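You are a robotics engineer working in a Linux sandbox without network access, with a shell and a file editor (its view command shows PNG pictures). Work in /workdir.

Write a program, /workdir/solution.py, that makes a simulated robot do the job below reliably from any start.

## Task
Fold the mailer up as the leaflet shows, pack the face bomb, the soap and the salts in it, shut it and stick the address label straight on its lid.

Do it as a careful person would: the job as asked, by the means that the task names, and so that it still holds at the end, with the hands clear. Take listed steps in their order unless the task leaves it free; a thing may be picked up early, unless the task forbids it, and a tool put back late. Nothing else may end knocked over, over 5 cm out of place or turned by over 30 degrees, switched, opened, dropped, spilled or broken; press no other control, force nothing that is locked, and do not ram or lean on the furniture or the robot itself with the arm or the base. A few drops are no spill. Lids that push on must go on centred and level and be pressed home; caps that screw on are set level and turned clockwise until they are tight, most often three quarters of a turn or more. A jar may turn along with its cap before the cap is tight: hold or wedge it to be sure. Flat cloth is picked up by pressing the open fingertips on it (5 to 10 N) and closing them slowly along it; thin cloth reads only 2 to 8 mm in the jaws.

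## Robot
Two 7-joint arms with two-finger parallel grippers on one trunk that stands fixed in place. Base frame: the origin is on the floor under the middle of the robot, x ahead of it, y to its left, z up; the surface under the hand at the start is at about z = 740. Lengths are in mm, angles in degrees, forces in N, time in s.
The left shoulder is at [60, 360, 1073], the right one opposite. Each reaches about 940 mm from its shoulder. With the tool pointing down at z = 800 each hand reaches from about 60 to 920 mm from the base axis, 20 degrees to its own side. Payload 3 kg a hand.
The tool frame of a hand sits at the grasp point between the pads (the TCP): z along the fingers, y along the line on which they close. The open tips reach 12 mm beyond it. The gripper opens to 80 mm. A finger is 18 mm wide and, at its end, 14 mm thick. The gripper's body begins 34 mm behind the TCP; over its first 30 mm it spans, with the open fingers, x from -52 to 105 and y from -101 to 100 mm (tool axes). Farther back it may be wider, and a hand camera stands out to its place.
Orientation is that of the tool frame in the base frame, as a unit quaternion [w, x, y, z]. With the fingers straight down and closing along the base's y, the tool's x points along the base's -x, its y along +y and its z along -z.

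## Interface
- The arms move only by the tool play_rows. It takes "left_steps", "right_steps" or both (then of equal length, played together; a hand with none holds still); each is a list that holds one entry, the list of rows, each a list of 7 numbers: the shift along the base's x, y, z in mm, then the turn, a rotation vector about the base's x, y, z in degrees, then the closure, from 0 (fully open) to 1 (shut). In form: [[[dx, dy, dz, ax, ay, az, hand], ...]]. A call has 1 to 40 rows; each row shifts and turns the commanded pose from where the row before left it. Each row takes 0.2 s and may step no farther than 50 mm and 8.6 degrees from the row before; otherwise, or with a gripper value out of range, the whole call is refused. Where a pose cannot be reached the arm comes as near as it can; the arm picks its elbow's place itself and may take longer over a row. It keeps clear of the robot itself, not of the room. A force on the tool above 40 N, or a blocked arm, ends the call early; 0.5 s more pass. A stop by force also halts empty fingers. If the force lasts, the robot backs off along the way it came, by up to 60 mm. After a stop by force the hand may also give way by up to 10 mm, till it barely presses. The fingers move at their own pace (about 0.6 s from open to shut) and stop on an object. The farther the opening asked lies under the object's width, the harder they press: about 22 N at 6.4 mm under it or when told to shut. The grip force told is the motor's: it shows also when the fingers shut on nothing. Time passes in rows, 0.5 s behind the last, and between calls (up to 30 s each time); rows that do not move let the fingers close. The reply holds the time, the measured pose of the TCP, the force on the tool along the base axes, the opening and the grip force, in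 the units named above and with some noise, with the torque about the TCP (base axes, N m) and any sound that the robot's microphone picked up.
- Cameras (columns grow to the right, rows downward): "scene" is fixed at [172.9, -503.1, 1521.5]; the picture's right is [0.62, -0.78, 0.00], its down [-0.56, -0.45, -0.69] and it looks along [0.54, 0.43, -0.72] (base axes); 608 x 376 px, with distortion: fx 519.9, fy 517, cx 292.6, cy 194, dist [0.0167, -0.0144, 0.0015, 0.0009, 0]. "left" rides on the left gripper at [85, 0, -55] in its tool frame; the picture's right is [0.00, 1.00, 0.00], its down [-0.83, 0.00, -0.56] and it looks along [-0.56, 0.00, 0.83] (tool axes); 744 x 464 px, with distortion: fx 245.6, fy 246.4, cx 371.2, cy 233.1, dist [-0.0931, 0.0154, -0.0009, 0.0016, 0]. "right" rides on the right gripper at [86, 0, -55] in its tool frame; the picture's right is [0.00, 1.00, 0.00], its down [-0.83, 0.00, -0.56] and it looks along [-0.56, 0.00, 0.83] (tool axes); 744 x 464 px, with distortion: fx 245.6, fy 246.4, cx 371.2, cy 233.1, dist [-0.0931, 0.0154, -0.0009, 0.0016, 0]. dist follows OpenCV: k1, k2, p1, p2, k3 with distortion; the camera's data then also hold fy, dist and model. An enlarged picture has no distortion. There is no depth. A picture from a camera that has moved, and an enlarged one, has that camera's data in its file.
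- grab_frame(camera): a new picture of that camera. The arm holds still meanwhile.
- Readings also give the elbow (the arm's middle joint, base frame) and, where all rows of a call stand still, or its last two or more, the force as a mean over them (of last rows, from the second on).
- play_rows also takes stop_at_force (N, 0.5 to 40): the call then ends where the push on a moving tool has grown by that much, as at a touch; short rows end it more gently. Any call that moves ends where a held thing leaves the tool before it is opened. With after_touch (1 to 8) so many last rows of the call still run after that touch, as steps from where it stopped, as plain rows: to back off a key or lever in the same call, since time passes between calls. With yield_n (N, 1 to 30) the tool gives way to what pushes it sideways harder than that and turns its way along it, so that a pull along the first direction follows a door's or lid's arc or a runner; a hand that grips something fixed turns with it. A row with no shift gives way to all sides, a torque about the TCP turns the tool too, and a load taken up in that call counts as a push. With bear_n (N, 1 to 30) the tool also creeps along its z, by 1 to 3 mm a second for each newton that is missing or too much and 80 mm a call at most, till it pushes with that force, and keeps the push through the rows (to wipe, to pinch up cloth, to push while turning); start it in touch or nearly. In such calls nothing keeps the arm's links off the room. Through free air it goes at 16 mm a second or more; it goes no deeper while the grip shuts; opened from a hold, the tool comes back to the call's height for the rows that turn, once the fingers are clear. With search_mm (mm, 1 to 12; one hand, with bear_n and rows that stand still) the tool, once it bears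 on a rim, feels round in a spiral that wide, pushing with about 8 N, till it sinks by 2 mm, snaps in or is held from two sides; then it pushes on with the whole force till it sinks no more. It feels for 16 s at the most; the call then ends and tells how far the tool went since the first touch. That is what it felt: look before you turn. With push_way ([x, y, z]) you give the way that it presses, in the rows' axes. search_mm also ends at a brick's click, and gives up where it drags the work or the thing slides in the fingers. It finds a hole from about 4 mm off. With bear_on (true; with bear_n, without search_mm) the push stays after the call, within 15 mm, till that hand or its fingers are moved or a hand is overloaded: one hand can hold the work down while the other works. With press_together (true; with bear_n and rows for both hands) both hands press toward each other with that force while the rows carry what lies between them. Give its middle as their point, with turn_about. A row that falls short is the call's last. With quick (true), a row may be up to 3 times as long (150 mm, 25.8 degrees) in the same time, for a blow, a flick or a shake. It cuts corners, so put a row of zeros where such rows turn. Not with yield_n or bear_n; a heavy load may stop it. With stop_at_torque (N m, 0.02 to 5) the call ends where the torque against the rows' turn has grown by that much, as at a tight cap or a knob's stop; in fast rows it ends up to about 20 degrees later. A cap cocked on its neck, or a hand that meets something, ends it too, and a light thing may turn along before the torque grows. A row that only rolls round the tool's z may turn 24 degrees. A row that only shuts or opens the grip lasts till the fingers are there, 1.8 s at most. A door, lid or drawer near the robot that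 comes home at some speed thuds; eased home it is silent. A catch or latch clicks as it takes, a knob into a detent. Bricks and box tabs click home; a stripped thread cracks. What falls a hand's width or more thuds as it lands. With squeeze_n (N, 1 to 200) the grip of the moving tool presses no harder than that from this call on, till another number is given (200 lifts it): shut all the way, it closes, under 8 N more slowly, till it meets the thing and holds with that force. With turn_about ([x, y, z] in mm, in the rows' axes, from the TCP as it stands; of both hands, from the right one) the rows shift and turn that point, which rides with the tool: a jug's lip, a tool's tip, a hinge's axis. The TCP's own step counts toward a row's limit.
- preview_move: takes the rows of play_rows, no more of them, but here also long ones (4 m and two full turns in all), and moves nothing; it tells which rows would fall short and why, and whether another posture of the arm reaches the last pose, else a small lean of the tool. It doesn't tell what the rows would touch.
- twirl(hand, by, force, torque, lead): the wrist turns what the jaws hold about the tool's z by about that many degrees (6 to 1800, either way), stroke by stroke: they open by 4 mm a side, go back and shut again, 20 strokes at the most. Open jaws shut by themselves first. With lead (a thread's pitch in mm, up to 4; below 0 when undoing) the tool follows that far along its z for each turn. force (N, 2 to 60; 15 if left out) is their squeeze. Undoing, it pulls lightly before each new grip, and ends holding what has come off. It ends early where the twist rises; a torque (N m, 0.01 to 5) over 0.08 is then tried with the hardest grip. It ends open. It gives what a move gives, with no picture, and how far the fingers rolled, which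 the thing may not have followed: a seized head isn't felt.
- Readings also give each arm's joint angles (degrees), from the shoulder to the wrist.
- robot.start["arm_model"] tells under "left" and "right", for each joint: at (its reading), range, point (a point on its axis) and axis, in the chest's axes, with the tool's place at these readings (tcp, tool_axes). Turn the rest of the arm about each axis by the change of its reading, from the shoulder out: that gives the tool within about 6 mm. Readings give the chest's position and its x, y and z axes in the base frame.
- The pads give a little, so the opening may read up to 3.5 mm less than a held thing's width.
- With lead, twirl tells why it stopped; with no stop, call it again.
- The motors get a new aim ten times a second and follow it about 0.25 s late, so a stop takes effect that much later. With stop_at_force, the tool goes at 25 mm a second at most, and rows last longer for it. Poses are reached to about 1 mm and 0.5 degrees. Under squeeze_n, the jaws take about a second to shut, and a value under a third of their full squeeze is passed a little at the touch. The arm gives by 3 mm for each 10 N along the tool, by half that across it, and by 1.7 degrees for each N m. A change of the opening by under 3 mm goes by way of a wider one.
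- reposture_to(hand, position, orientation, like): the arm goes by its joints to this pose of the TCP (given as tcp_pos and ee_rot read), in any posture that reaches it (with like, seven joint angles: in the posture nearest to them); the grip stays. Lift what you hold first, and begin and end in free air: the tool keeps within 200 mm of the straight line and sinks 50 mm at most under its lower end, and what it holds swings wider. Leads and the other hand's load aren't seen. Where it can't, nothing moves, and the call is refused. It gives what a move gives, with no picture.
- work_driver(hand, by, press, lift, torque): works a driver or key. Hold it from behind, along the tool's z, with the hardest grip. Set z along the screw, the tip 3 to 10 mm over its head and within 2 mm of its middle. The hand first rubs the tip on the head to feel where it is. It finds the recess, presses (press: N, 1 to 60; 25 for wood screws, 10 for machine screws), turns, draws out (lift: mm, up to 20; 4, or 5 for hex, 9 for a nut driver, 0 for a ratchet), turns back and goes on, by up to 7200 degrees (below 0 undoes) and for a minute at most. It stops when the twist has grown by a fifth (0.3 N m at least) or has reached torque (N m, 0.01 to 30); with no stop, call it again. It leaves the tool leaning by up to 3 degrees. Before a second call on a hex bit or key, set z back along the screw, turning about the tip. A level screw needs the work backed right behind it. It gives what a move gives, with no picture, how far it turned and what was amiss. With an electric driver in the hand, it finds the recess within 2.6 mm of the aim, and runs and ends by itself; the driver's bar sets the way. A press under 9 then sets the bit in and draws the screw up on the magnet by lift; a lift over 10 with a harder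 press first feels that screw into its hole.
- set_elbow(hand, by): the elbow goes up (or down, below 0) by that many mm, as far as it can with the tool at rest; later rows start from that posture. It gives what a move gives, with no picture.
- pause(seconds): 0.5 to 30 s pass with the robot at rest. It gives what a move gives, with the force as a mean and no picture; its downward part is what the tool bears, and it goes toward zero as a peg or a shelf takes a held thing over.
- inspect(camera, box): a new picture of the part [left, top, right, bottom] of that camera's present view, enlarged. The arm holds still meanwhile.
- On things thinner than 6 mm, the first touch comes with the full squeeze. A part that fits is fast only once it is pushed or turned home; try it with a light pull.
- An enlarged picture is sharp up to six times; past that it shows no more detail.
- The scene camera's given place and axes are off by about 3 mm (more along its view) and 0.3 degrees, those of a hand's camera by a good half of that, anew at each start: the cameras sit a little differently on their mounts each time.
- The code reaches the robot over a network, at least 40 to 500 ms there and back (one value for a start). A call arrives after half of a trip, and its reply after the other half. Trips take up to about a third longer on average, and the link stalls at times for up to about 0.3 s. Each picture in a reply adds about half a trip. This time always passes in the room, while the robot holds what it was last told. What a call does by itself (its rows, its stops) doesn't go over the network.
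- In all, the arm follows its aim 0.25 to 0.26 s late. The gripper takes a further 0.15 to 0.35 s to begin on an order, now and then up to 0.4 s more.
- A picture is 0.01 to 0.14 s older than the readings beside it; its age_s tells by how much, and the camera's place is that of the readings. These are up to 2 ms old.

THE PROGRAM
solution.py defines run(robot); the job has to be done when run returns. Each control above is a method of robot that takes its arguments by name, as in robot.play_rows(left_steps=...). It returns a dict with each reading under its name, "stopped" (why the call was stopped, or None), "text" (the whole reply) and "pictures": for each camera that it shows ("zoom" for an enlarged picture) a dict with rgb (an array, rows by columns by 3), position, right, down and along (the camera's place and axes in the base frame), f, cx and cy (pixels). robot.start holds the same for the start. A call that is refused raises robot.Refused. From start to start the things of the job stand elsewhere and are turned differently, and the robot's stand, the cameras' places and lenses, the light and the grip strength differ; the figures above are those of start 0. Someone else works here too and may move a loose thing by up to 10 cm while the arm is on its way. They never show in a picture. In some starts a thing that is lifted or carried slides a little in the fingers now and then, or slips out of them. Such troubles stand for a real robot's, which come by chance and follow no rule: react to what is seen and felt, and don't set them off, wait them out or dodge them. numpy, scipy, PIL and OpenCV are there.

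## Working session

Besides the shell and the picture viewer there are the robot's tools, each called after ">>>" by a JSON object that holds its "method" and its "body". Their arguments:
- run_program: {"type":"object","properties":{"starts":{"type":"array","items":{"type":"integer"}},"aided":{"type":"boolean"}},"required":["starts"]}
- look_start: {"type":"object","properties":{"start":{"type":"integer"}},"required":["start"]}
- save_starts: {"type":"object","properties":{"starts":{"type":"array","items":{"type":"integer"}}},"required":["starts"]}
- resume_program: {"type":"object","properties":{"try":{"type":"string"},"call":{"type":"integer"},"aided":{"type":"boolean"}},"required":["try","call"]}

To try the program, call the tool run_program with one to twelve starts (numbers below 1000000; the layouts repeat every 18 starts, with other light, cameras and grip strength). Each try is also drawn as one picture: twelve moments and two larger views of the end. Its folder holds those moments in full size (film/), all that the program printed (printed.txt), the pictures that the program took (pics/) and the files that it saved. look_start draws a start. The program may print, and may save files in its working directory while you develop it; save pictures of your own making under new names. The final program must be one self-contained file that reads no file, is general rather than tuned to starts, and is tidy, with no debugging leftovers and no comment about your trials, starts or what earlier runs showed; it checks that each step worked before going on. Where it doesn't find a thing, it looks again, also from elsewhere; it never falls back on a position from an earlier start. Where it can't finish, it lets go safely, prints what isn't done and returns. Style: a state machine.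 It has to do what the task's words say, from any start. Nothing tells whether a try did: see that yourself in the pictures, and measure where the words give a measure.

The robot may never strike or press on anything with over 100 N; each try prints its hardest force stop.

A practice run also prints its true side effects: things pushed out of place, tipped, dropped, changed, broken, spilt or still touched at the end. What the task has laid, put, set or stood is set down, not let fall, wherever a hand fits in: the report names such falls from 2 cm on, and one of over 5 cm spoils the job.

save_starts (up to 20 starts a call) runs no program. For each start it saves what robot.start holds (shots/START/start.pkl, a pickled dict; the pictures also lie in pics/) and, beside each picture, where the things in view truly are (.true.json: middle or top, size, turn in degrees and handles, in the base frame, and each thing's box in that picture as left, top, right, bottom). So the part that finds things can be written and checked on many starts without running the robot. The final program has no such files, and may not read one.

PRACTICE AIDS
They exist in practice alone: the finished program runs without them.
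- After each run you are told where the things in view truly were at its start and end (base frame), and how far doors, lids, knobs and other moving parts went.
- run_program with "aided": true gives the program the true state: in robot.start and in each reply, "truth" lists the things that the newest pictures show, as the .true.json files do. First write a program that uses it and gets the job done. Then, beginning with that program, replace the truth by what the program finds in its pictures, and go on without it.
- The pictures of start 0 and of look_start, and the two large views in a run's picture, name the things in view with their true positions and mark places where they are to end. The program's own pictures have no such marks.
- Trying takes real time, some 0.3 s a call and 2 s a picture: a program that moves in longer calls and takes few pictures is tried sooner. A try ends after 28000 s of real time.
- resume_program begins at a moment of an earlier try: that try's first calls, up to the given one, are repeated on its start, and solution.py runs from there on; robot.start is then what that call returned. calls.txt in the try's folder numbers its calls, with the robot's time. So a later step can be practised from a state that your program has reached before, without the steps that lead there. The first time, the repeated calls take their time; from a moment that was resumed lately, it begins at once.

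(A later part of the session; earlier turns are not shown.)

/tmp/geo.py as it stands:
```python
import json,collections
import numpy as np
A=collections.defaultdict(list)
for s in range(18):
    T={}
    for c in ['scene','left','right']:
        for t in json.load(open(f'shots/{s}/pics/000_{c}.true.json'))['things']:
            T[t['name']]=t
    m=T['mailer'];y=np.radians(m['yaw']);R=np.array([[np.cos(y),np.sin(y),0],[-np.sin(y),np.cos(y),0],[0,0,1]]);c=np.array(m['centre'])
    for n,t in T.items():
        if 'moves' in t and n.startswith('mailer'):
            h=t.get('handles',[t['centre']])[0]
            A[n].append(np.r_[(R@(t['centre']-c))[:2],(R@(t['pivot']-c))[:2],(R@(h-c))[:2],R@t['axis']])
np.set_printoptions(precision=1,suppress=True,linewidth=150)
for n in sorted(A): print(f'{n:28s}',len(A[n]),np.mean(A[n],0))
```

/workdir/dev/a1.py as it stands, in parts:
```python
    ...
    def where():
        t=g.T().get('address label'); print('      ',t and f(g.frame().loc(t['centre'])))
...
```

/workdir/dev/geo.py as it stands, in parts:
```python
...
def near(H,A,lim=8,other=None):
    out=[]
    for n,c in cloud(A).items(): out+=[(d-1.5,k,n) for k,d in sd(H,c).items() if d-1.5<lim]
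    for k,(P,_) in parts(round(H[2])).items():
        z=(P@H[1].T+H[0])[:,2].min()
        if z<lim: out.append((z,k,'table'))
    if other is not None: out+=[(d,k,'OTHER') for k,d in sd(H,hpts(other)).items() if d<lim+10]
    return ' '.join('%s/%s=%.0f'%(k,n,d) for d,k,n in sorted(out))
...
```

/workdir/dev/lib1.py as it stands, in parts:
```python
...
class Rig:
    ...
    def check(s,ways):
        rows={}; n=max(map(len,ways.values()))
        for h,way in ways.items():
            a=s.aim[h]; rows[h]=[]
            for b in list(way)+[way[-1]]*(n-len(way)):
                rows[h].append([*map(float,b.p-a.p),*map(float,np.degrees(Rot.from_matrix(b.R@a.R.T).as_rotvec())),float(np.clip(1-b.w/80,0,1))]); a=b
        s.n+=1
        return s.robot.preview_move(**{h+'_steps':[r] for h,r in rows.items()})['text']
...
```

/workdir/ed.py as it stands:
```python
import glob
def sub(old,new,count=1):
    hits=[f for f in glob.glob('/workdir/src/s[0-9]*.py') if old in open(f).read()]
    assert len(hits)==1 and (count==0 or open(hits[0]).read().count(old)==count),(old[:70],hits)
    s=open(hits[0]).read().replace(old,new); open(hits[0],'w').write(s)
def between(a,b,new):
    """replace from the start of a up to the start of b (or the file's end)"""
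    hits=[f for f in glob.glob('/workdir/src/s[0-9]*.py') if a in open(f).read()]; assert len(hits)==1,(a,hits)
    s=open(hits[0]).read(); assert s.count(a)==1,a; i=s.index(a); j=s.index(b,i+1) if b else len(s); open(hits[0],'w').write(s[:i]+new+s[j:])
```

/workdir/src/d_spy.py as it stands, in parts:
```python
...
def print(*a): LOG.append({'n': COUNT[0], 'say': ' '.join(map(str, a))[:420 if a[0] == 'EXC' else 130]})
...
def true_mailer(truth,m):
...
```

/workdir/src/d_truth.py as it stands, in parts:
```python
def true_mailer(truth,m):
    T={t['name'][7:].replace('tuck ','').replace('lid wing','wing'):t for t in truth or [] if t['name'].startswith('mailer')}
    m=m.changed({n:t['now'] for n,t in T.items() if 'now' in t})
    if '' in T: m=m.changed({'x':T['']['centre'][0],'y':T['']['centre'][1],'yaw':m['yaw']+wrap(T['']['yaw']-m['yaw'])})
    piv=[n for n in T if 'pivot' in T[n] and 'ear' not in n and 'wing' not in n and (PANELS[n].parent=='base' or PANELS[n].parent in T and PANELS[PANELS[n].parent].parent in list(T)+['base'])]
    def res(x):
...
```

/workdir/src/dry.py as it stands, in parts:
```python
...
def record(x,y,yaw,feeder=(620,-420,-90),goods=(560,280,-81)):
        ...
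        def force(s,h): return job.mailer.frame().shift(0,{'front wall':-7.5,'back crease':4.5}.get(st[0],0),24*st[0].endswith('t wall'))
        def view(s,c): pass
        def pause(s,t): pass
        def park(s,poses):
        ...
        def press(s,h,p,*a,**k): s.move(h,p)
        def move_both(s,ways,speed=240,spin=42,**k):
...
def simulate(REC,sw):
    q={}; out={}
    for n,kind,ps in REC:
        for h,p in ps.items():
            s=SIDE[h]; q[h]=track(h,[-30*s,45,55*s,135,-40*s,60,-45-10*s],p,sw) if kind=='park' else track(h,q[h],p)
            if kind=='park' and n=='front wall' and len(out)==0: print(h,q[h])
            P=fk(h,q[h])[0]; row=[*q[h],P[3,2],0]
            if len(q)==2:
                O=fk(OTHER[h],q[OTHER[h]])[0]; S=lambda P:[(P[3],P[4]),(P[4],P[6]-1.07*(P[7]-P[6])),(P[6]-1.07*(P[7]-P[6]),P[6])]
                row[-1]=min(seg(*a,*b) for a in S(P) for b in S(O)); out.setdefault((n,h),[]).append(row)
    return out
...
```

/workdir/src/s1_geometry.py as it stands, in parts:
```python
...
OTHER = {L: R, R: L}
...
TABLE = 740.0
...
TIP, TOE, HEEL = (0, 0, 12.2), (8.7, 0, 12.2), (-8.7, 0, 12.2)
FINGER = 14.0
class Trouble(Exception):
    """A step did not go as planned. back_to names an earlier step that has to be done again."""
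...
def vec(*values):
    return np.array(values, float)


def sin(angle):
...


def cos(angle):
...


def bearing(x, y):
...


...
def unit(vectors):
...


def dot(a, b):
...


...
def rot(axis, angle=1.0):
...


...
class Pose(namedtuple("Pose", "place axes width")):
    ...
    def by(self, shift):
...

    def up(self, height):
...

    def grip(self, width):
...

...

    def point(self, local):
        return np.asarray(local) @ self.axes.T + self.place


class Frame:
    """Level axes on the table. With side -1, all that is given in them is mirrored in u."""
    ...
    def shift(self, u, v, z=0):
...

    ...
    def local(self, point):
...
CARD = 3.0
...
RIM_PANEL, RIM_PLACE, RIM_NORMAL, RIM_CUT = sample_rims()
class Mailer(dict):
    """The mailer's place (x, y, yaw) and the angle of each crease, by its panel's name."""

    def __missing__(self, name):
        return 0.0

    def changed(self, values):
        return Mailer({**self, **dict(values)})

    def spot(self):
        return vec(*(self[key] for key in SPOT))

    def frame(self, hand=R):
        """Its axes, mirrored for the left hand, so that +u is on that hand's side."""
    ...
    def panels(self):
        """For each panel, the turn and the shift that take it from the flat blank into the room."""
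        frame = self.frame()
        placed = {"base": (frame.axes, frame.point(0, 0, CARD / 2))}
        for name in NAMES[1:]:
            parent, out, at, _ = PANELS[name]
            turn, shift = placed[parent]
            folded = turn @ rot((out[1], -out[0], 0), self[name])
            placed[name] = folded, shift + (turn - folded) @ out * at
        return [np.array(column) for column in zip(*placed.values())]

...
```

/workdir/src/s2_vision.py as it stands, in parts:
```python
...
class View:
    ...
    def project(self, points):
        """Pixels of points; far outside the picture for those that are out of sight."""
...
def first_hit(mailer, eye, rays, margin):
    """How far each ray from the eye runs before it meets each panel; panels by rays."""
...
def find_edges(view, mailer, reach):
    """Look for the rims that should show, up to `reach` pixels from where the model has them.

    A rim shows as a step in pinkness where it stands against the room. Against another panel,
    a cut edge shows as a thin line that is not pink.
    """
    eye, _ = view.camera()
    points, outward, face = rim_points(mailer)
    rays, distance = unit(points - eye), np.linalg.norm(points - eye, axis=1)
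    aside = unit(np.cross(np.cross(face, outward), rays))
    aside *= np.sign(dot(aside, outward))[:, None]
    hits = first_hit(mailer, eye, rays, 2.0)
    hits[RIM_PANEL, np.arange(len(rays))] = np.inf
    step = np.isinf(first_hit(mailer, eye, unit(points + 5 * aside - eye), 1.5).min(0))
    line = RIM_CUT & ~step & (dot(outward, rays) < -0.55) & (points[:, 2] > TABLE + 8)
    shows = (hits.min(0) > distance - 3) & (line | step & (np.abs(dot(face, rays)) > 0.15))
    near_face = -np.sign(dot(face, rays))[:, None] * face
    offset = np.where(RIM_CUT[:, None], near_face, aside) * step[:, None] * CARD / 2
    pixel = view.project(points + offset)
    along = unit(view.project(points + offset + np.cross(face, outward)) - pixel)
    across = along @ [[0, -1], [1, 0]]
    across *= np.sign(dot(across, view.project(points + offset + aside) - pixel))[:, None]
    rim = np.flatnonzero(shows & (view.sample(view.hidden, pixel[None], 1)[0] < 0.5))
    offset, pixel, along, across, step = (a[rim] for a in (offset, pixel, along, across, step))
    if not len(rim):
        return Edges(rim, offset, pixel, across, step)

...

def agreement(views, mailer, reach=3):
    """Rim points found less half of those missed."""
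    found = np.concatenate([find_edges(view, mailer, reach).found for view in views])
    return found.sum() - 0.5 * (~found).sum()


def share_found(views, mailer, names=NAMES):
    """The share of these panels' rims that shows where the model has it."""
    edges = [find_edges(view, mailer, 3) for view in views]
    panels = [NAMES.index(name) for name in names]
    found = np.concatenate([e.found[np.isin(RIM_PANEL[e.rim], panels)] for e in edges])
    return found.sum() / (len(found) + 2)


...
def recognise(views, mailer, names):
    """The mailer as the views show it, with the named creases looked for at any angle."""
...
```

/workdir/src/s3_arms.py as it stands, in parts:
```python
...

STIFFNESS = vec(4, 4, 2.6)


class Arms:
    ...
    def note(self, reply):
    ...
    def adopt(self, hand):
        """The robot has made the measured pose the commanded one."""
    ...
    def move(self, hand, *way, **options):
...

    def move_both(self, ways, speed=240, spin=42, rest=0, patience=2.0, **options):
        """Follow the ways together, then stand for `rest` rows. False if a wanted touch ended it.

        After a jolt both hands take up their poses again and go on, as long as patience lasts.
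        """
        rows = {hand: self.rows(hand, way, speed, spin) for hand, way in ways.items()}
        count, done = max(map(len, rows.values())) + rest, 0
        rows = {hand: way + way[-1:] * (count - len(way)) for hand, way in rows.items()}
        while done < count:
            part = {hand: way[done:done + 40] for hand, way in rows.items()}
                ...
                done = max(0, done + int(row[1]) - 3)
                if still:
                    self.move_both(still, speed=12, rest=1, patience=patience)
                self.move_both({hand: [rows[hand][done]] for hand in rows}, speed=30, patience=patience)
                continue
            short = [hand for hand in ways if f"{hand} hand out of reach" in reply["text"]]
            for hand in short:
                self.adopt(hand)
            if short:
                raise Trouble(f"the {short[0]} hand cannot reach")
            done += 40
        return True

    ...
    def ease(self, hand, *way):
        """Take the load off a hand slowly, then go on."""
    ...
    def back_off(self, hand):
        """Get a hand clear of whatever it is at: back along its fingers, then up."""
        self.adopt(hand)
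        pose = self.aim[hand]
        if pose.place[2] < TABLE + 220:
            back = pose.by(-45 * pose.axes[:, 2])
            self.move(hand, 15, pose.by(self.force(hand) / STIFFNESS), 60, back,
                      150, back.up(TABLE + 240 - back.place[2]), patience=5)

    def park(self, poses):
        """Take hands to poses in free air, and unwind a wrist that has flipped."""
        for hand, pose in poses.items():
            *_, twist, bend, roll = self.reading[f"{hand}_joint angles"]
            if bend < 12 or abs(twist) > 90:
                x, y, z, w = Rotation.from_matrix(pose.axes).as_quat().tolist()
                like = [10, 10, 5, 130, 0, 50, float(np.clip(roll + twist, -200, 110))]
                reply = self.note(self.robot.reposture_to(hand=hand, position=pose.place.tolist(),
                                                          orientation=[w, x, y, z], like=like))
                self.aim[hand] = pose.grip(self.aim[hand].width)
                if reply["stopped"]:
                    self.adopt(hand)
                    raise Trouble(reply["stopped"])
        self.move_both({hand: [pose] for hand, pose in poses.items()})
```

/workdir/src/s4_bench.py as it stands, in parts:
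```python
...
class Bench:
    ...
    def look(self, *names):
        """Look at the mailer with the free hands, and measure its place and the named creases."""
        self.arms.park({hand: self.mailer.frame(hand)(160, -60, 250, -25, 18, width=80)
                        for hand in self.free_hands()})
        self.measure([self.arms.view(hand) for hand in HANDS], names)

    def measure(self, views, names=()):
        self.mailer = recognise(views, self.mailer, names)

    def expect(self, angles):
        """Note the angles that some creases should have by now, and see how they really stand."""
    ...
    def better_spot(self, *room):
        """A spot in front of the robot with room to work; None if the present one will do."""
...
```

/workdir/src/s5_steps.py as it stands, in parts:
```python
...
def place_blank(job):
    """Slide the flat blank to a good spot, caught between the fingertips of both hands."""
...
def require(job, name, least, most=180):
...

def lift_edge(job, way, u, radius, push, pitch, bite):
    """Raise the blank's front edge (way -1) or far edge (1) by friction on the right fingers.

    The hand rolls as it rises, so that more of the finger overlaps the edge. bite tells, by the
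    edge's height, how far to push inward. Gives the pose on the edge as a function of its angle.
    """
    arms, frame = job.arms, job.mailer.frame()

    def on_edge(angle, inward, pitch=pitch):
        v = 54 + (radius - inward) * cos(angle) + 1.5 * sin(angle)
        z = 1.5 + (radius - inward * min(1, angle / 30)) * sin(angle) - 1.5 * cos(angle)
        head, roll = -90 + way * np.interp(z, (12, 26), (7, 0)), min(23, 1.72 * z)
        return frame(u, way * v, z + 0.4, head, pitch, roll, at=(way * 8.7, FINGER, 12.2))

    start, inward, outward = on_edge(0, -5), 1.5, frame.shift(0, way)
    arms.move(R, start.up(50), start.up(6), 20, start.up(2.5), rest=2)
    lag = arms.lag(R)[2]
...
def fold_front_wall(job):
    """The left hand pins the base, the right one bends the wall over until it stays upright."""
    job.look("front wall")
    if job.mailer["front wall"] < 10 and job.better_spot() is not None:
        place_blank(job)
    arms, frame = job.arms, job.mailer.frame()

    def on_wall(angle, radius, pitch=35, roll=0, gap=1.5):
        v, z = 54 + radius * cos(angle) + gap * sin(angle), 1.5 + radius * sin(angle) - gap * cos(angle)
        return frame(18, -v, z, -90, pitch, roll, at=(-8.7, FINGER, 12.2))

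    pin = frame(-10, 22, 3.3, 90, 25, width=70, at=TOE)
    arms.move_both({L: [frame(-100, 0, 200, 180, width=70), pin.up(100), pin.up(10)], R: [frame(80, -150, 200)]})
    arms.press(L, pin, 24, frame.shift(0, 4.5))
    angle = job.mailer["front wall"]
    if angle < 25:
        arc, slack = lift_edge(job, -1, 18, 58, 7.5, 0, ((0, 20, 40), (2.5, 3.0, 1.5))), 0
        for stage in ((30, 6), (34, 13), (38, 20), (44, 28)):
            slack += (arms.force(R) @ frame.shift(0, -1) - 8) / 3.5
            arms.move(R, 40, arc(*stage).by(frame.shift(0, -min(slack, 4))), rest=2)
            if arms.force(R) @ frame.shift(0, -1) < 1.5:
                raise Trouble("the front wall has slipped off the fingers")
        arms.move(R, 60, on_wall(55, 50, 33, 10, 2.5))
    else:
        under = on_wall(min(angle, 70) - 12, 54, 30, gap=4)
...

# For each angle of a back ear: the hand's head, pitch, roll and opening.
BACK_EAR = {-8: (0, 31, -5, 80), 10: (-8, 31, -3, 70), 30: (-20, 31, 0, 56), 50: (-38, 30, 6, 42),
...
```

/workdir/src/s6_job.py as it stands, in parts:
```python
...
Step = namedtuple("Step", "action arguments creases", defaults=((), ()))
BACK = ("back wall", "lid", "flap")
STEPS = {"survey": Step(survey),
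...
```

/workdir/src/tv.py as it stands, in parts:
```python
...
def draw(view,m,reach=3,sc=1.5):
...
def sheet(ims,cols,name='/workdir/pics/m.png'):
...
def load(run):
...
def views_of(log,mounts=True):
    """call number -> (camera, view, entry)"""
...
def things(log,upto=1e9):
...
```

```bash
cd /workdir; python3 - <<'E'
from ed import *
sub('''    arms, frame = job.arms, job.mailer.frame()

    def on_edge(''','''    arms, frame = job.arms, Frame(*job.mailer.spot(), way)

    def on_edge(''')
sub("lift_edge(job, -1, 18, 58","lift_edge(job, -1, -30, 58")
sub("return frame(18, -v, z, -90, pitch, roll, at=(-8.7, FINGER, 12.2))","return frame(30, -v, z, -90, pitch, -roll, at=(-8.7, -FINGER, 12.2))")
E
cd src; sed -i 's/\[-30\*s,45,55\*s,135,-40\*s,60,-45-10\*s\]/[-70,60,95,140,-60,60,0]/' dry.py; python3 dry.py 70 85 | cut -c1-100
```

```text
left [-76.  69. 102. 142. -67.  63.  -2.]
right [-77.  69. 103. 145. -69.  62.   7.]
left [-55.  68.  98. 133. -70.  63.   7.]
right [-105.   71.  110.  156.  -63.   62.   -6.]
left [-94.  70. 106. 150. -65.  62.  -5.]
right [-60.  67.  99. 135. -70.  62.   6.]
swivel 70.0  j2max j4max |j5| j6min j7 elbowz arm
front wall  |  93 150  70  62 -122..   7 1041 235 |  71 165 118  16  -27.. 145 1180 138 
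back crease |  72 150  82  48   -5..  85 1131 190 |  93 156  72  36   -6..  58 1026 168 
back wall   |  83 150  87  51  -35..   7 1083 389 | 108 156  70  59   -6..  67  897 210 
right ears  |  84 154  98  41  -16..   6 1076 343 | 101 156 140  39  -45..  94  994 172 
left ears   |  96 154 136  39  -44..  93 1016 172 |  83 160 102  41  -14..   7 1080 343 
left wall   |  85 150  90  47  -45..  81 1079 212 |  87 149 108  31  -19..  -5 1061 344 
right wall  |  87 154 102  32  -20..   7 1057 343 |  84 160 102  41  -47..  85 1081 212 
open lid    |                                     |  71 159 107  43   -6.. 101 1180 204 
face bomb   |  84 154  98  41  -16..  84 1077 275 |  71 156  70  62  -17..   7 1201 383 
soap        |  80 150  99  39   -5..  89 1092 254 |  71 156  70  62  -17..   7 1201 383 
salts       |  75 150  82  49   -5..  79 1121 282 |  71 156  70  62  -17..   7 1201 383 
left wing   |  86 150 110  31  -51..  95 1083 177 |  65 156 121  46   -8.. 105 1175 148 
right wing  |  70 152 117  45   -5.. 101 1172 300 |  86 156 120  37  -49.. 105 1081 183 
flap        |  70 150 117  43   -5.. 101 1173 350 |  78 156  98  40  -40..   7 1121 218 
shut lid    |  70 153 105  30   -5.. 118 1204 181 |  89 156  79  46  -63..   7 1050 171 
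label       |  93 147  72  55  -86..  79 1046 165 |  90 158 140  42  -48..  27 1084 161 
left [-73.  83. 103. 141. -75.  75.   1.]
right [-73.  83. 104. 144. -78.  75.  10.]
left [-52.  82. 101. 132. -79.  75.  10.]
right [-100.   85.  108.  155.  -71.   75.   -1.]
left [-89.  84. 106. 149. -73.  75.  -1.]
right [-57.  82. 102. 134. -79.  75.   9.]
swivel 85.0  j2max j4max |j5| j6min j7 elbowz arm
front wall  |  97 149  79  75 -121..  10 1024 235 |  85 161 122  42   -1.. 132 1109 138 
back crease |  85 149  95  65   -1..  85 1077 191 | 100 155  87  36   -1..  62 1008 168 
back wall   |  95 149  95  64  -33..  10 1026 389 |  89 155  83  58   -1..  73 1010 210 
right ears  |  97 153 105  55  -18..   9 1012 343 | 120 155 149  52  -43..  85  893 172 
left ears   | 116 153 145  52  -42..  85  916 172 |  97 160 107  55  -17..  10 1012 343 
left wall   |  99 149 102  62  -44..  82 1010 212 | 101 150 112  45  -25..  -8  989 344 
right wall  | 101 153 108  45  -24..  10  989 343 |  99 160 107  55  -45..  85 1008 212 
open lid    |                                     |  85 159 116  64   -1..  96 1115 204 
face bomb   |  97 153 104  55  -18..  85 1013 275 |  85 155  79  75  -13..  10 1124 383 
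soap        |  93 149 108  56   -1..  89 1036 254 |  85 155  79  75  -13..  10 1124 383 
salts       |  87 149  93  66   -1..  81 1068 282 |  85 155  79  75  -13..  10 1124 383 
left wing   |  95 149 119  50  -47..  88 1040 177 |  83 157 127  65   -4..  98 1091 148 
right wing  |  84 151 124  64   -1..  95 1092 300 |  96 157 127  56  -46..  98 1034 183 
flap        |  84 150 124  63   -1..  95 1092 350 |  89 155 106  55  -34..  10 1072 218 
shut lid    |  84 152 112  56   -1.. 112 1129 181 |  93 155  88  46  -63..  10 1040 171 
label       | 100 145  86  68  -83..  82 1018 165 | 107 158 142  51  -45..  17  999 161 
```

```bash
cd /workdir/src; cat > t6.py <<'E'
from dry import *
import io,contextlib
for spot in((545,0,-90),(530,0,-90),(560,0,-90),(545,-40,-96),(545,-75,-99),(521,-127,-97),(521,127,-83)):
    r=[x for x in record(*spot) if x[0]=='front wall']; s=''
    for sw in(55,65,75):
        with contextlib.redirect_stdout(io.StringIO()): a=np.array(simulate(r,sw)[('front wall',R)])
        s+=' | j5 %.0f j6 %.0f j7 %.0f @%d/%d'%(a[:,4].min(),a[:,5].min(),a[:,6].max(),a[:,6].argmax(),len(a))
    print(spot,s)
E
python3 t6.py
```

```text
(545, 0, -90)  | j5 -106 j6 23 j7 135 @46/70 | j5 -109 j6 31 j7 132 @46/70 | j5 -113 j6 43 j7 128 @46/70
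(530, 0, -90)  | j5 -106 j6 22 j7 137 @46/70 | j5 -109 j6 29 j7 134 @46/70 | j5 -113 j6 41 j7 130 @46/70
(560, 0, -90)  | j5 -106 j6 24 j7 133 @46/70 | j5 -109 j6 32 j7 130 @46/70 | j5 -113 j6 44 j7 126 @46/70
(545, -40, -96)  | j5 -104 j6 22 j7 139 @46/70 | j5 -107 j6 28 j7 136 @46/70 | j5 -112 j6 41 j7 132 @46/70
(545, -75, -99)  | j5 -106 j6 19 j7 142 @46/70 | j5 -108 j6 25 j7 139 @46/70 | j5 -112 j6 37 j7 135 @46/70
(521, -127, -97)  | j5 -52 j6 -25 j7 61 @8/70 | j5 -118 j6 13 j7 147 @46/70 | j5 -119 j6 20 j7 141 @46/70
(521, 127, -83)  | j5 -99 j6 34 j7 126 @46/70 | j5 -104 j6 41 j7 124 @46/70 | j5 -109 j6 52 j7 121 @46/70
```

```bash
cd /workdir/dev; timeout 300 python3 arm.py | awk '{k=$1 $2; if(c[k]++<1) print}' | cut -c1-150 | grep -E "MEET|=1[0-6][0-9]\(" | tail -24; sed -n 60,70p geo.py
```

```text
/027_start17 MEET l7/l7=165(1.0,1.0) l6/l7=176(0.0,0.5) fore/l7=176(1.0,0.5) fore/l6=184(0.9,1.0)
/028_start17 ok l7/l7=145(1.0,1.0) fore/l7=179(0.9,0.5) l6/l7=180(0.0,0.6) fore/l6=182(0.8,1.0)
/029_start17 ok fore/l7=157(0.8,0.0) fore/l6=157(0.8,1.0) l6/l7=169(0.0,0.3) l6/l6=172(0.0,1.0)
/030_start17 ok fore/l7=157(0.8,0.0) fore/l6=157(0.8,1.0) l6/l7=169(0.0,0.3) l6/l6=172(0.0,1.0)
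/038_start17 ok l6/l7=137(0.0,0.6) fore/l7=137(1.0,0.6) l6/l6=151(0.0,1.0) fore/l6=151(1.0,1.0)
/039_start17 ok l7/l7=158(1.0,0.8) l7/l6=180(0.9,1.0) l6/l7=207(1.0,0.0) l6/l6=207(1.0,1.0)
/040_start17 MEET l7/l6=206(0.5,0.0) l7/fore=206(0.5,1.0) l6/l6=209(0.5,0.0) l6/fore=209(0.5,1.0)
/041_start17 ok l7/l7=159(1.0,0.8) l7/l6=179(1.0,1.0) l7/fore=198(0.9,1.0) l6/l6=207(1.0,0.8)
/048_start17 ok l7/l7=151(1.0,1.0) l7/l6=186(0.0,0.0) l7/fore=186(0.0,1.0) l6/l6=186(1.0,0.0)
/049_start17 ok l7/l7=131(1.0,1.0) l7/l6=166(0.1,0.0) l7/fore=166(0.1,1.0) l6/l6=166(1.0,0.0)
/050_start17 ok l7/l7=135(1.0,1.0) l7/l6=172(0.1,0.0) l7/fore=172(0.1,1.0) l6/l6=172(1.0,0.0)
/052_start17 ok l7/l7=147(1.0,1.0) l6/l7=200(0.8,0.8) l7/l6=210(0.5,0.8) fore/l7=211(1.0,0.6)
/053_start17 ok l7/l7=151(1.0,1.0) l7/l6=207(0.6,0.5) l6/l7=208(0.8,0.7) l7/fore=211(0.4,1.0)
/056_start17 MEET l7/fore=170(1.0,0.9) l7/l6=174(1.0,0.0) l7/l7=185(1.0,0.6) l6/fore=201(1.0,0.8)
/057_start17 ok l7/fore=132(0.9,0.6) l6/fore=160(1.0,0.6) l7/l6=202(1.0,0.0) l7/l7=231(1.0,1.0)
/058_start17 MEET l7/fore=147(1.0,0.8) l7/l6=169(1.0,0.0) l6/fore=180(1.0,0.7) l7/l7=204(1.0,0.6)
/065_start10 ok l7/l7=144(1.0,1.0) l6/l7=184(0.0,0.6) fore/l7=184(1.0,0.6) fore/l6=189(0.9,1.0)
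/065_start12 ok l7/l7=146(1.0,1.0) l6/l7=191(0.0,0.7) fore/l7=191(1.0,0.7) fore/l6=200(0.9,1.0)
/065_start17 MEET l7/l7=157(1.0,0.8) l7/l6=180(0.9,1.0) l6/l7=180(0.0,0.0) l6/l6=180(0.0,1.0)
/065_start17 ok l7/l7=145(1.0,1.0) l6/l7=184(0.0,0.6) fore/l7=184(1.0,0.6) fore/l6=189(0.9,1.0)
/066_start10 ok l7/l7=145(1.0,1.0) l6/l7=189(0.0,0.7) fore/l7=189(1.0,0.7) fore/l6=196(0.9,1.0)
/066_start12 ok l7/l7=142(1.0,1.0) fore/l7=184(1.0,0.6) l6/l7=184(0.0,0.6) fore/l6=189(0.9,1.0)
/066_start14 MEET fore/l6=185(0.5,0.0) fore/fore=185(0.5,1.0) fore/l7=199(0.7,0.4) l7/l7=210(1.0,1.0)
/066_start14 ok l7/l7=144(1.0,1.0) fore/l7=175(0.9,0.2) fore/l6=176(0.8,1.0) l6/l7=178(0.0,0.6)
        z=(P@H[1].T+H[0])[:,2].min()
        if z<lim: out.append((z,k,'table'))
    if other is not None: out+=[(d,k,'OTHER') for k,d in sd(H,hpts(other)).items() if d<lim+10]
    return ' '.join('%s/%s=%.0f'%(k,n,d) for d,k,n in sorted(out))
def draw(A,Hs,views=((0,0),(90,0),(0,90)),sc=.9,size=400):
    ims=[]
    for az,el in views:
        R=rot('x',el-90)@rot('z',-az); im=np.full((size,size,3),255,np.uint8)
        px=lambda P:(((P-V(0,0,80))@R.T)[:,:2]*V(sc,-sc)+size/2).astype(np.int32)
        for n,(Rn,t) in places(A).items(): cv2.polylines(im,[px(np.c_[PAN[n][3],np.zeros(len(PAN[n][3]))]@Rn.T+t)],True,(120,60,230))
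        for H,c in zip(Hs,itertools.cycle([(200,0,0),(0,140,0),(0,0,0)])):
```

```bash
cd /workdir; python3 - <<'E'
from ed import *
sub('''    def point(self, local):''','''    def flipped(self):
        """The same fingers with the camera on the other side."""
        return self._replace(axes=self.axes * (-1, -1, 1))

    def point(self, local):''')
between("def lift_edge(job","# For each angle of a back ear",'''def lift_edge(job, hand, way, u, radius, push, pitch, bite):
    """Raise the blank's front edge (way -1) or far edge (1) by friction on the shut fingers.

    The hand rolls as it rises, so that more of the finger overlaps the edge. bite tells, by the
    edge's height, how far to push inward. Gives the pose on the edge as a function of its angle.
    """
    arms, frame = job.arms, job.mailer.frame(hand)

    def on_edge(angle, inward, pitch=pitch):
        v = 54 + (radius - inward) * cos(angle) + 1.5 * sin(angle)
        z = 1.5 + (radius - inward * min(1, angle / 30)) * sin(angle) - 1.5 * cos(angle)
        head, roll = way * np.interp(z, (12, 26), (-83, -90)), way * min(23, 1.72 * z)
        return frame(u, way * v, z + 0.5, head, -pitch, roll, at=(8.7, way * FINGER, 12.2))

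    start, inward, outward = on_edge(0, -5), 1.5, frame.shift(0, way)
    arms.move(hand, start.up(50), start.up(6), 20, start.up(3), 4, start.up(1.5), rest=2)
    lag = arms.lag(hand)[2]
    arms.move(hand, 4, start.up(lag), on_edge(0, inward).up(lag), rest=2)
    while (force := arms.force(hand) @ outward) < push - 1.5:
        inward += (push - force) / 3
        if inward > 10:
            raise Trouble("the fingers do not meet the blank's edge")
        arms.move(hand, 4, on_edge(0, inward).up(lag), rest=2)

    def arc(angle, *lean):
        pose = on_edge(angle, np.interp(radius * sin(angle), *bite), *lean)
        return pose.by(outward * (force / 3 - inward)).up(lag)

    heights = vec(2, 4, 7, 10, 13, 16, 20, 23, 26)
    arms.move(hand, 40, *map(arc, np.degrees(np.arcsin(heights / radius))), rest=2)
    if arms.force(hand) @ outward < 1.5:
        raise Trouble("the blank's edge has slipped off the fingers")
    return arc


def fold_front_wall(job):
    """The nearer hand pins the base, the other one bends the wall over until it stays upright."""
    job.look("front wall")
    if job.mailer["front wall"] < 15 and job.better_spot() is not None:
        place_blank(job)
        job.look()
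    hand = R if job.mailer["y"] > -10 else L
    arms, frame, holder = job.arms, job.mailer.frame(hand), OTHER[hand]

    def on_wall(angle, radius, pitch=38, roll=0, gap=1.5):
        v, z = 54 + radius * cos(angle) + gap * sin(angle), 1.5 + radius * sin(angle) - gap * cos(angle)
        return frame(18, -v, z, 90, -pitch, -roll, at=(8.7, -FINGER, 12.2))

    pin, outward, angle = frame(-10, 22, 3.3, 90, 25, width=70, at=TOE), frame.shift(0, -1), job.mailer["front wall"]
    arms.move_both({holder: [frame(-100, 0, 200, 180, width=70), pin.up(100), pin.up(10)],
                    hand: [frame(120, -140, 160, 80)]})
    arms.press(holder, pin, 24, -4.5 * outward)
    if angle < 22:
        arc, slack = lift_edge(job, hand, -1, 18, 58, 7.5, 0, ((0, 20, 40), (2.5, 3, 1.5))), 0
        for stage in ((30, 6), (34, 13), (38, 20), (44, 28)):
            slack += (arms.force(hand) @ outward - 8) / 3.5
            arms.move(hand, 40, arc(*stage).by(outward * min(slack, 4)), rest=2)
            if arms.force(hand) @ outward < 1.5:
                raise Trouble("the front wall has slipped off the fingers")
        arms.move(hand, 60, on_wall(55, 50, 33, 10, 2.5))
    else:
        under = on_wall(min(angle, 70) - 12, 54, gap=4)
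        arms.move(hand, under.by(25 * outward).up(50), 80, under.by(12 * outward), 40, under)
    arms.move(hand, 60, *(on_wall(angle, 49) for angle in range(65, 146, 10)), 20, on_wall(152, 51), rest=2)
    arms.pause(20)
    arms.move(hand, 80, *(on_wall(angle, 52) for angle in (130, 110, 90, 70)), frame(32, -110, 90, 90, -25),
              240, frame(140, -130, 170, 60))
    arms.ease(holder, pin.up(80), frame(-100, 0, 180, 170, width=70))
    job.expect({"front wall": 87, "left front ear": -11, "right front ear": -11})
    require(job, "front wall", 80)


def crease_back_wall(job):
    """Lift the far edge so high that the back wall keeps a bend."""
    arms, frame = job.arms, job.mailer.frame()
    pin = frame(0, -15, 3.3, pitch=6, width=70, at=TOE)
    arms.move_both({L: [pin.up(100)], R: [frame(240, 150, 170), frame(70, 240, 100, pitch=8)]})
    arms.move(L, 80, pin.up(10))
    arms.press(L, pin, 18, frame.shift(0, -3))
    arc = lift_edge(job, R, 1, 36, 214, 4.5, -8, ((0, 40, 80, 120, 160), (1.5, 2, 1.5, 0.7, -0.5)))
    arms.move(R, 80, *map(arc, range(10, 31, 4)), 150, *map(arc, (38, 46, 54, 62, 70, 70, 70, 60, 50, 40, 30)),
              frame(70, 265, 125, pitch=8), 240, frame(150, 200, 220))
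    arms.ease(L, 40, pin.up(40), 240, pin.up(110))
    job.expect({"back wall": 18, "lid": 8, "flap": 2})
    require(job, "back wall", 9)


def fold_back_wall(job):
    """The left hand pins the left side, the right one carries the lid over and leans on it."""
    arms, frame = job.arms, job.mailer.frame()

    def behind(angle, radius, pitch, drop=0, u=0):
        v, z = 54 + radius * cos(angle) + 1.5 * sin(angle), 1.5 + radius * sin(angle) - 1.5 * cos(angle)
        return frame(u, v, z - drop, pitch=pitch, at=TOE)

    _, v, z = job.mailer.point("flap", 0, 268)
    pin = job.mailer.frame(L)(182, 0, 3.3, 0, 16, width=66, at=TOE)
    arms.move_both({L: [pin.up(100), pin.up(40), 40, pin.up(10)], R: [frame(200, min(v, 150) + 40, 220, -70)]})
    arms.press(L, pin, 27)
    way_out = [frame(0, 12, 76, pitch=-42), frame(10, 62, 88, pitch=-45), frame(110, 95, 90, pitch=-45),
               frame(190, 90, 115, pitch=-40)]
    if job.mailer["back wall"] < 65:
        arc = [behind(angle, 213, np.interp(angle, (30, 50), (8, 0)), 14, 65 - angle / 2)
               for angle in np.linspace(bearing(v - 54, z) + 8, 90, 8)]
        arms.move(R, frame(50, v + 19, z + 60, pitch=8, at=TOE), frame(50, v + 19, z - 24, pitch=8, at=TOE),
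                  60, *arc, 120, *(behind(angle, 198, 90 - angle) for angle in (100, 110, 122)))
    else:
        arms.move(R, *way_out[:1:-1], 60, way_out[1])
    arms.move(R, 80, behind(120, 88, -38), 50, behind(130, 88, -35), behind(140, 88, -30),
              20, behind(151, 88, -28), rest=2)
    arms.pause(20)
    arms.move(R, 120, *way_out)
    arms.ease(L, pin.up(90))
    job.expect({"back wall": 87, "lid": 13, "flap": 2, "left back ear": -8, "right back ear": -8})
    require(job, "back wall", 80)


''')
between("    def flipped(self):","    def point(self, local)","")
E
cd src; cat > t6.py <<'E'
from dry import *
import io,contextlib
sys.path.append('../dev'); import geo
for spot in((545,-9,-96),(530,0,-90),(521,127,-83)):
    r=[x for x in record(*spot) if x[0]=='front wall']; s=''
    for sw in(55,65,75):
        with contextlib.redirect_stdout(io.StringIO()): a=np.array(simulate(r,sw)[('front wall',R)])
        s+=' | j4 %.0f j5 %.0f j6 %.0f j7 %.0f %.0f d%.0f'%(a[:,3].max(),a[:,4].min(),a[:,5].min(),a[:,6].min(),a[:,6].max(),a[:,8].min())
    print(spot,s)
F=Frame(*spot); loc=lambda p:(F.local(p.place),F.axes.T@p.axes,p.width); cur={}
for n,k,ps in r:
    cur.update(ps)
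    if R in ps:
        t=geo.near(loc(cur[R]),{},6,loc(cur[L]))
        t=' '.join(x for x in t.split() if 'OTHER' in x or x[0]!='f')
        if t: print(F.local(cur[R].point(TIP)),t)
E
python3 t6.py; cd ..; ./log 66_10 83 96 | cut -c1-140;  ./log 65_17 34 60 | cut -c1-140 | grep -v press
```

```text
(545, -9, -96)  | j4 148 j5 -138 j6 37 j7 -81 5 d153 | j4 147 j5 -139 j6 43 j7 -83 9 d153 | j4 147 j5 -140 j6 50 j7 -85 12 d153
(530, 0, -90)  | j4 148 j5 -139 j6 36 j7 -89 -3 d153 | j4 148 j5 -140 j6 43 j7 -90 2 d153 | j4 147 j5 -141 j6 49 j7 -92 5 d153
(521, 127, -83)  | j4 135 j5 -132 j6 38 j7 -92 2 d153 | j4 134 j5 -133 j6 44 j7 -92 6 d153 | j4 133 j5 -135 j6 50 j7 -93 8 d153
[ 32. -42.  41.] cam/OTHER=13
[ 32. -34.  37.] cam/OTHER=6
[ 32. -27.  32.] cam/OTHER=-1 brk/OTHER=12
[ 32. -22.  25.] cam/OTHER=-6 brk/OTHER=8
[ 32. -17.  21.] cam/OTHER=-9 brk/OTHER=7
[ 32. -29.  37.] cam/OTHER=1 brk/OTHER=15
[ 32. -44.  46.] cam/OTHER=16
83 crease_back_wall:945 L(1,-6,103)w70 R(71,242,101)  
84 crease_back_wall:946 L(2,-4,13)w70  
85 press:616 L(1,-5,3.7)(-4,-2,13)w70  
86 press:621 L(1,-5,3.7)(-0,-1,15)w70  
87 press:621 L(1,-5,3.6)(-1,-4,18)w70  
88 lift_edge:884 R(49,283,5)  
89 lift_edge:886 R(49,278,1.3)(-1,6,1)  
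90 lift_edge:896 R(49,276,22)(1,5,0) B=4 lid=4 
91 crease_back_wall:949 R(147,200,219) B=20 
92 ease:626 L(-1,-6,94)w70  
93 park:650 L(-160,-60,249)w80 R(159,-60,249)w80 M(-1,3,-1)  
94 look:697 M(-1,3,-1)  
95 look:697 M(-1,3,-1)  
   seen (549,-19,265) (-2.6,0.4,0.2) B=-1 lid=6 flap=2
!95 back crease: the lid still lies on the table
!95 == recover
96 park:650 R(161,-60,252)w80 M(0,3,-0)  
t=328 cpu=22
34 ease:600 L(-100,-1,180)w70 M(-1,-2,0)  
35 park:615 L(-174,-60,199)w80 R(177,-60,201)w80 M(-1,-2,0)  
36 look:659 M(-1,-2,0)  
37 look:659 M(-1,-2,0)  
   seen (546,-17,264) (0.0,0.0,0.0) F=87 feL=-13 feR=-13
!37 == back crease
38 crease_back_wall:895 L(1,-5,104)w70 R(70,241,101)  
39 crease_back_wall:896 L(-1,-5,13)w70  
45 lift_edge:842 R(50,278,3.2)(-1,6,-0)  
46 lift_edge:852 R(50,276,23)(-1,6,0) B=4 lid=4 
47 crease_back_wall:899 L(0,-6,3.8)(-1,-1,17)w70 R(150,199,221) B=21 
48 ease:600 L(1,-4,95)w70 M(0,4,-0)  
49 park:615 L(-175,-61,199)w80 R(175,-61,201)w80 M(0,5,-0)  
50 look:659 M(0,5,-0)  
51 look:659 M(0,5,-0)  
   seen (550,-17,263) (0.0,0.0,0.0) B=15 lid=10 flap=2
!51 == back wall
52 fold_back_wall:917 L(-171,-3,14)w66 R(199,188,221) M(0,-3,-0)  
58 fold_back_wall:924 L(-172,-1,4.8)(-1,-3,27)w66 R(1,-41,165) M(0,-4,-1) lid=21 flap=3 
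59 fold_back_wall:928 R(-1,-12,46)(1,2,12) M(1,-4,-1) B=142 lid=18 beL=-9 
60 fold_back_wall:930 R(-1,-14,44)(1,-0,8) M(0,-4,-1) B=144 lid=14 beL=-19 
t=180 cpu=5
```

```bash
cd /workdir; python3 - <<'E'
from ed import *
sub('''        placed = {"base": (frame.axes, frame.point(0, 0, CARD / 2))}
''','''        rocked = frame.axes @ rot(X, -self["rock"])
        placed = {"base": (rocked, frame.point(0, 54, CARD / 2) - rocked @ Y * 54)}
''')
sub('''rot((out[1], -out[0], 0), self[name])''','''rot((out[1], -out[0], 0), self[name] + (name == "back wall") * self["rock"])''')
sub('''    """The mailer's place (x, y, yaw) and the angle of each crease, by its panel's name."""''','''    """The mailer's place (x, y, yaw) and the angle of each crease, by its panel's name.

    "rock" is how far the base has risen about its back edge, outweighed by a half-raised lid.
    """''')
sub('''        self.mailer = recognise(views, self.mailer, names)
''','''        self.mailer = recognise(views, self.mailer, names)
        self.mailer["back wall"] += self.mailer.pop("rock", 0)
''')
sub('''job.expect({"back wall": 18, "lid": 8, "flap": 2})''','''job.expect({"back wall": 18, "rock": 0, "lid": 5, "flap": 1})''')
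sub('''BACK = ("back wall", "lid", "flap")''','''BACK = ("back wall", "rock", "lid", "flap")''')
sub('''    def on_wall(angle, radius, pitch=38, roll=0, gap=1.5):
        v, z = 54 + radius * cos(angle) + gap * sin(angle), 1.5 + radius * sin(angle) - gap * cos(angle)
        return frame(18, -v, z, 90, -pitch, -roll,''','''    def on_wall(angle, radius, roll=0, gap=1.5):
        v, z = 54 + radius * cos(angle) + gap * sin(angle), 1.5 + radius * sin(angle) - gap * cos(angle)
        return frame(18, -v, z, 90, -np.interp(angle, (95, 145), (34, 47)), -roll,''')
sub("on_wall(55, 50, 33, 10, 2.5)","on_wall(55, 50, 10, 2.5)")
sub("frame(-10, 22, 3.3, 90, 25, width=70, at=TOE)","frame(-10, 26, 3.3, 90, 26, width=70, at=TOE)")
sub('hand = R if job.mailer["y"] > -10 else L','hand = R')
E
cd src; sed -i 's/(530,0,-90),(521,127,-83)/(521,-127,-97),(510,-150,-104),(521,127,-83)/' t6.py; python3 t6.py
cat > tl.py <<'E'
"""tl RUN CALL... : re-run recognise on a look and draw it"""
import sys
from tv import *
ims=[]
for a in sys.argv[1:]:
    if '_' in a: log=load(a); V=views_of(log); continue
    e=[e for e in log if 'measure' in e and e['n']>=int(a)][0]; vs=[V[n][1]() for n in range(e['n']-e['measure']+1,e['n']+1)]
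    m=recognise(vs,Mailer(e['before']),e['names']); T=true_mailer(list(things(log,e['n']).values()),Mailer(e['before']))
    print(e['n'],{n:(round(m[n]),round(T[n])) for n in e['names']},'share %.2f'%share_found(vs,m),agreement(vs,m),agreement(vs,T))
    ims+=[draw(v,m,sc=1.3)[:540,170:800] for v in vs]
sheet(ims,2)
E
python3 tl.py 66_12 55 68
```

```text
(545, -9, -96)  | j4 148 j5 -138 j6 37 j7 -81 5 d171 | j4 147 j5 -139 j6 43 j7 -83 9 d171 | j4 147 j5 -140 j6 50 j7 -85 12 d171
(521, -127, -97)  | j4 161 j5 -146 j6 30 j7 -93 -13 d171 | j4 161 j5 -147 j6 40 j7 -93 -8 d171 | j4 160 j5 -151 j6 47 j7 -95 -4 d171
(510, -150, -104)  | j4 165 j5 -148 j6 26 j7 -86 -7 d171 | j4 164 j5 -148 j6 37 j7 -83 -2 d171 | j4 164 j5 -149 j6 46 j7 -85 2 d171
(521, 127, -83)  | j4 135 j5 -132 j6 38 j7 -92 2 d171 | j4 134 j5 -135 j6 44 j7 -92 6 d171 | j4 133 j5 -138 j6 50 j7 -93 8 d171
[ 32. -16.  20.] cam/OTHER=13
[ 32. -28.  36.] cam/OTHER=16
55 {'front wall': (126, 86), 'left front ear': (-10, -11), 'right front ear': (-6, -11)} share 0.89 642.0 607.5
68 {'back wall': (-1, 21), 'lid': (3, 4), 'flap': (1, 1)} share 0.60 304.0 -193.0
```

View /workdir/pics/m.png

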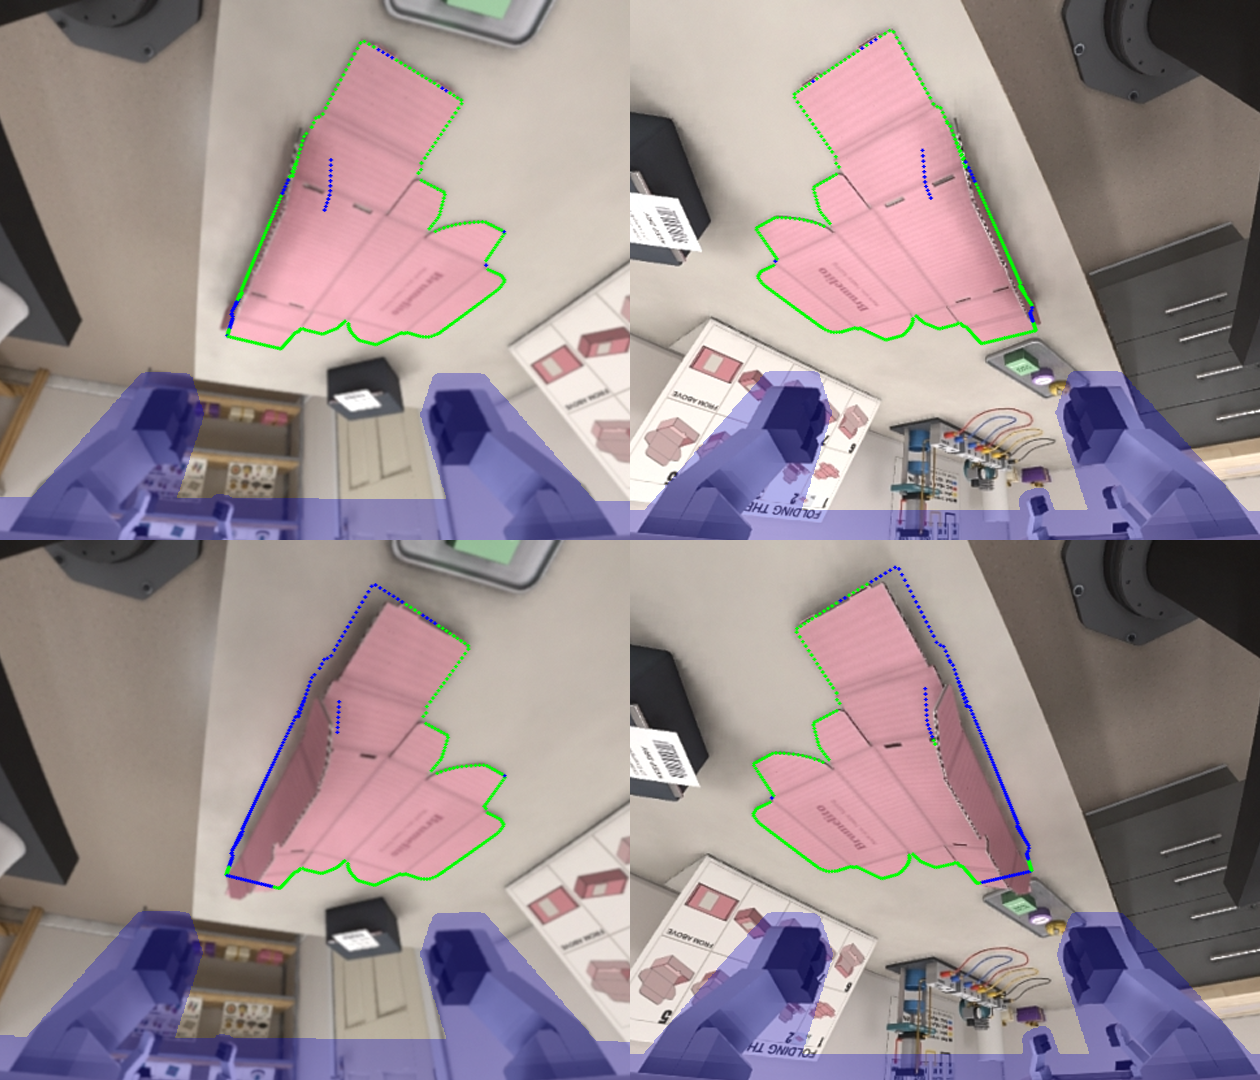

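```bash
cd /workdir; python3 - <<'E'
from ed import *
between("    aside *= np.sign(dot(aside, outward))","    pixel = view.project(points + offset)",'''    clear = [np.isinf(first_hit(mailer, eye, unit(points + way * aside - eye), 1.5).min(0)) for way in (6, -6)]
    aside[clear[1]] *= -1
    hits = first_hit(mailer, eye, rays, 2.0)
    hits[RIM_PANEL, np.arange(len(rays))] = np.inf
    facing = RIM_CUT & (dot(outward, rays) < -0.8 * np.abs(dot(face, rays)))
    step, line = clear[0] != clear[1], ~clear[0] & ~clear[1] & facing & (points[:, 2] > TABLE + 8)
    shows = (hits.min(0) > distance - 3) & (line | step)
    near_face = -np.sign(dot(face, rays))[:, None] * face
    offset = np.where(RIM_CUT[:, None], np.where(facing[:, None], -aside, near_face), aside) * step[:, None] * CARD / 2
''')
between("def agreement(views","def share_found",'''def agreement(views, mailer, reach=3):
    """How much of the pictures' edges the model explains, less half of the rim points it misses."""
    edges = [find_edges(view, mailer, reach) for view in views]
    return sum(len(np.unique(e.pixel[e.found] // 3 @ (1, 1000))) - 0.5 * (~e.found).sum() for e in edges)


''')
sub("(160, -60, 250, -25, 18, width=80)","(150, -70, 230, -32, 12, width=80)")
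sub("    hand = R\n    arms, frame, holder = job.arms, job.mailer.frame(hand), OTHER[hand]","    arms, frame = job.arms, job.mailer.frame()")
s=open('src/s5_steps.py').read(); i=s.index('def lift_edge'); j=s.index('def crease_back_wall')
import re
t=s[i:j].replace('job, hand, ','job, ').replace('frame(hand)','frame()').replace('(hand','(R').replace('hand:','R:').replace('holder','L').replace('The nearer hand pins the base, the other one','The left hand pins the base, the right one')
open('src/s5_steps.py','w').write(s[:i]+t+s[j:].replace('lift_edge(job, R, ','lift_edge(job, '))
between("    def park(self, poses):",None,'''    def park(self, poses):
        """Take hands to poses beside the mailer, elbows out, so that the wrists stay well bent."""
        for hand, pose in poses.items():
            x, y, z, w = Rotation.from_matrix(pose.axes).as_quat().tolist()
            self.move(hand, self.aim[hand]._replace(place=pose.place))
            reply = self.note(self.robot.reposture_to(hand=hand, position=pose.place.tolist(),
                                                      orientation=[w, x, y, z], like=ELBOW_OUT))
            self.aim[hand] = pose.grip(self.aim[hand].width)
            if reply["stopped"]:
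                self.adopt(hand)
                raise Trouble(reply["stopped"])
        self.move_both({hand: [pose] for hand, pose in poses.items()})
''')
sub("STIFFNESS = vec(4, 4, 2.6)\n","STIFFNESS = vec(4, 4, 2.6)\nELBOW_OUT = [-75, 64, 103, 143, -66, 60, 10]\n")
E
cd src; python3 tl.py 66_12 55 68 66_10 82 95 51; cd ..; ./mk "=right ears"
```

```text
55 {'front wall': (87, 86), 'left front ear': (-9, -11), 'right front ear': (-10, -11)} share 0.87 505.5 491.5
68 {'back wall': (-2, 21), 'lid': (3, 4), 'flap': (1, 1)} share 0.59 179.0 -294.0
82 {'front wall': (87, 88), 'left front ear': (-11, -13), 'right front ear': (-13, -13)} share 0.92 563.5 585.5
95 {'back wall': (-12, 20), 'lid': (26, 4), 'flap': (-20, 1)} share 0.48 93.0 -262.5
51 {'front wall': (4, 4)} share 0.97 533.5 528.5
```

```bash
cd /workdir; python3 - <<'E'
from ed import *
between("    def park(self, poses):",None,'''    def park(self, poses):
        """Take hands to poses beside the mailer, elbows out, so that the wrists stay well bent."""
        self.move_both({hand: [pose] for hand, pose in poses.items()}, exact=False)
        for hand, pose in poses.items():
            drift = np.abs(vec(*self.reading[f"{hand}_joint angles"]) - ELBOW_OUT)[[1, 4, 5]]
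            if drift.max() > 9 or not np.allclose(self.aim[hand].place, pose.place):
                x, y, z, w = Rotation.from_matrix(pose.axes).as_quat().tolist()
                reply = self.note(self.robot.reposture_to(hand=hand, position=pose.place.tolist(),
                                                          orientation=[w, x, y, z], like=ELBOW_OUT))
                self.aim[hand] = pose
                if reply["stopped"]:
                    self.adopt(hand)
                    raise Trouble(reply["stopped"])
''')
sub("rest=0, patience=2.0, **options):","rest=0, patience=2.0, exact=True, **options):")
sub('''            if short:
                raise Trouble(f"the {short[0]} hand cannot reach")
''','''            if short and exact:
                raise Trouble(f"the {short[0]} hand cannot reach")
            if short:
                return False
''')
sub("False if a wanted touch ended it.","False if it ended early.")
sub("150, back.up(TABLE + 240 - back.place[2]), patience=5)","150, back.up(TABLE + 240 - back.place[2]), patience=5, exact=False)")
E
./mk "=open lid"
```

```text
(no output)
```

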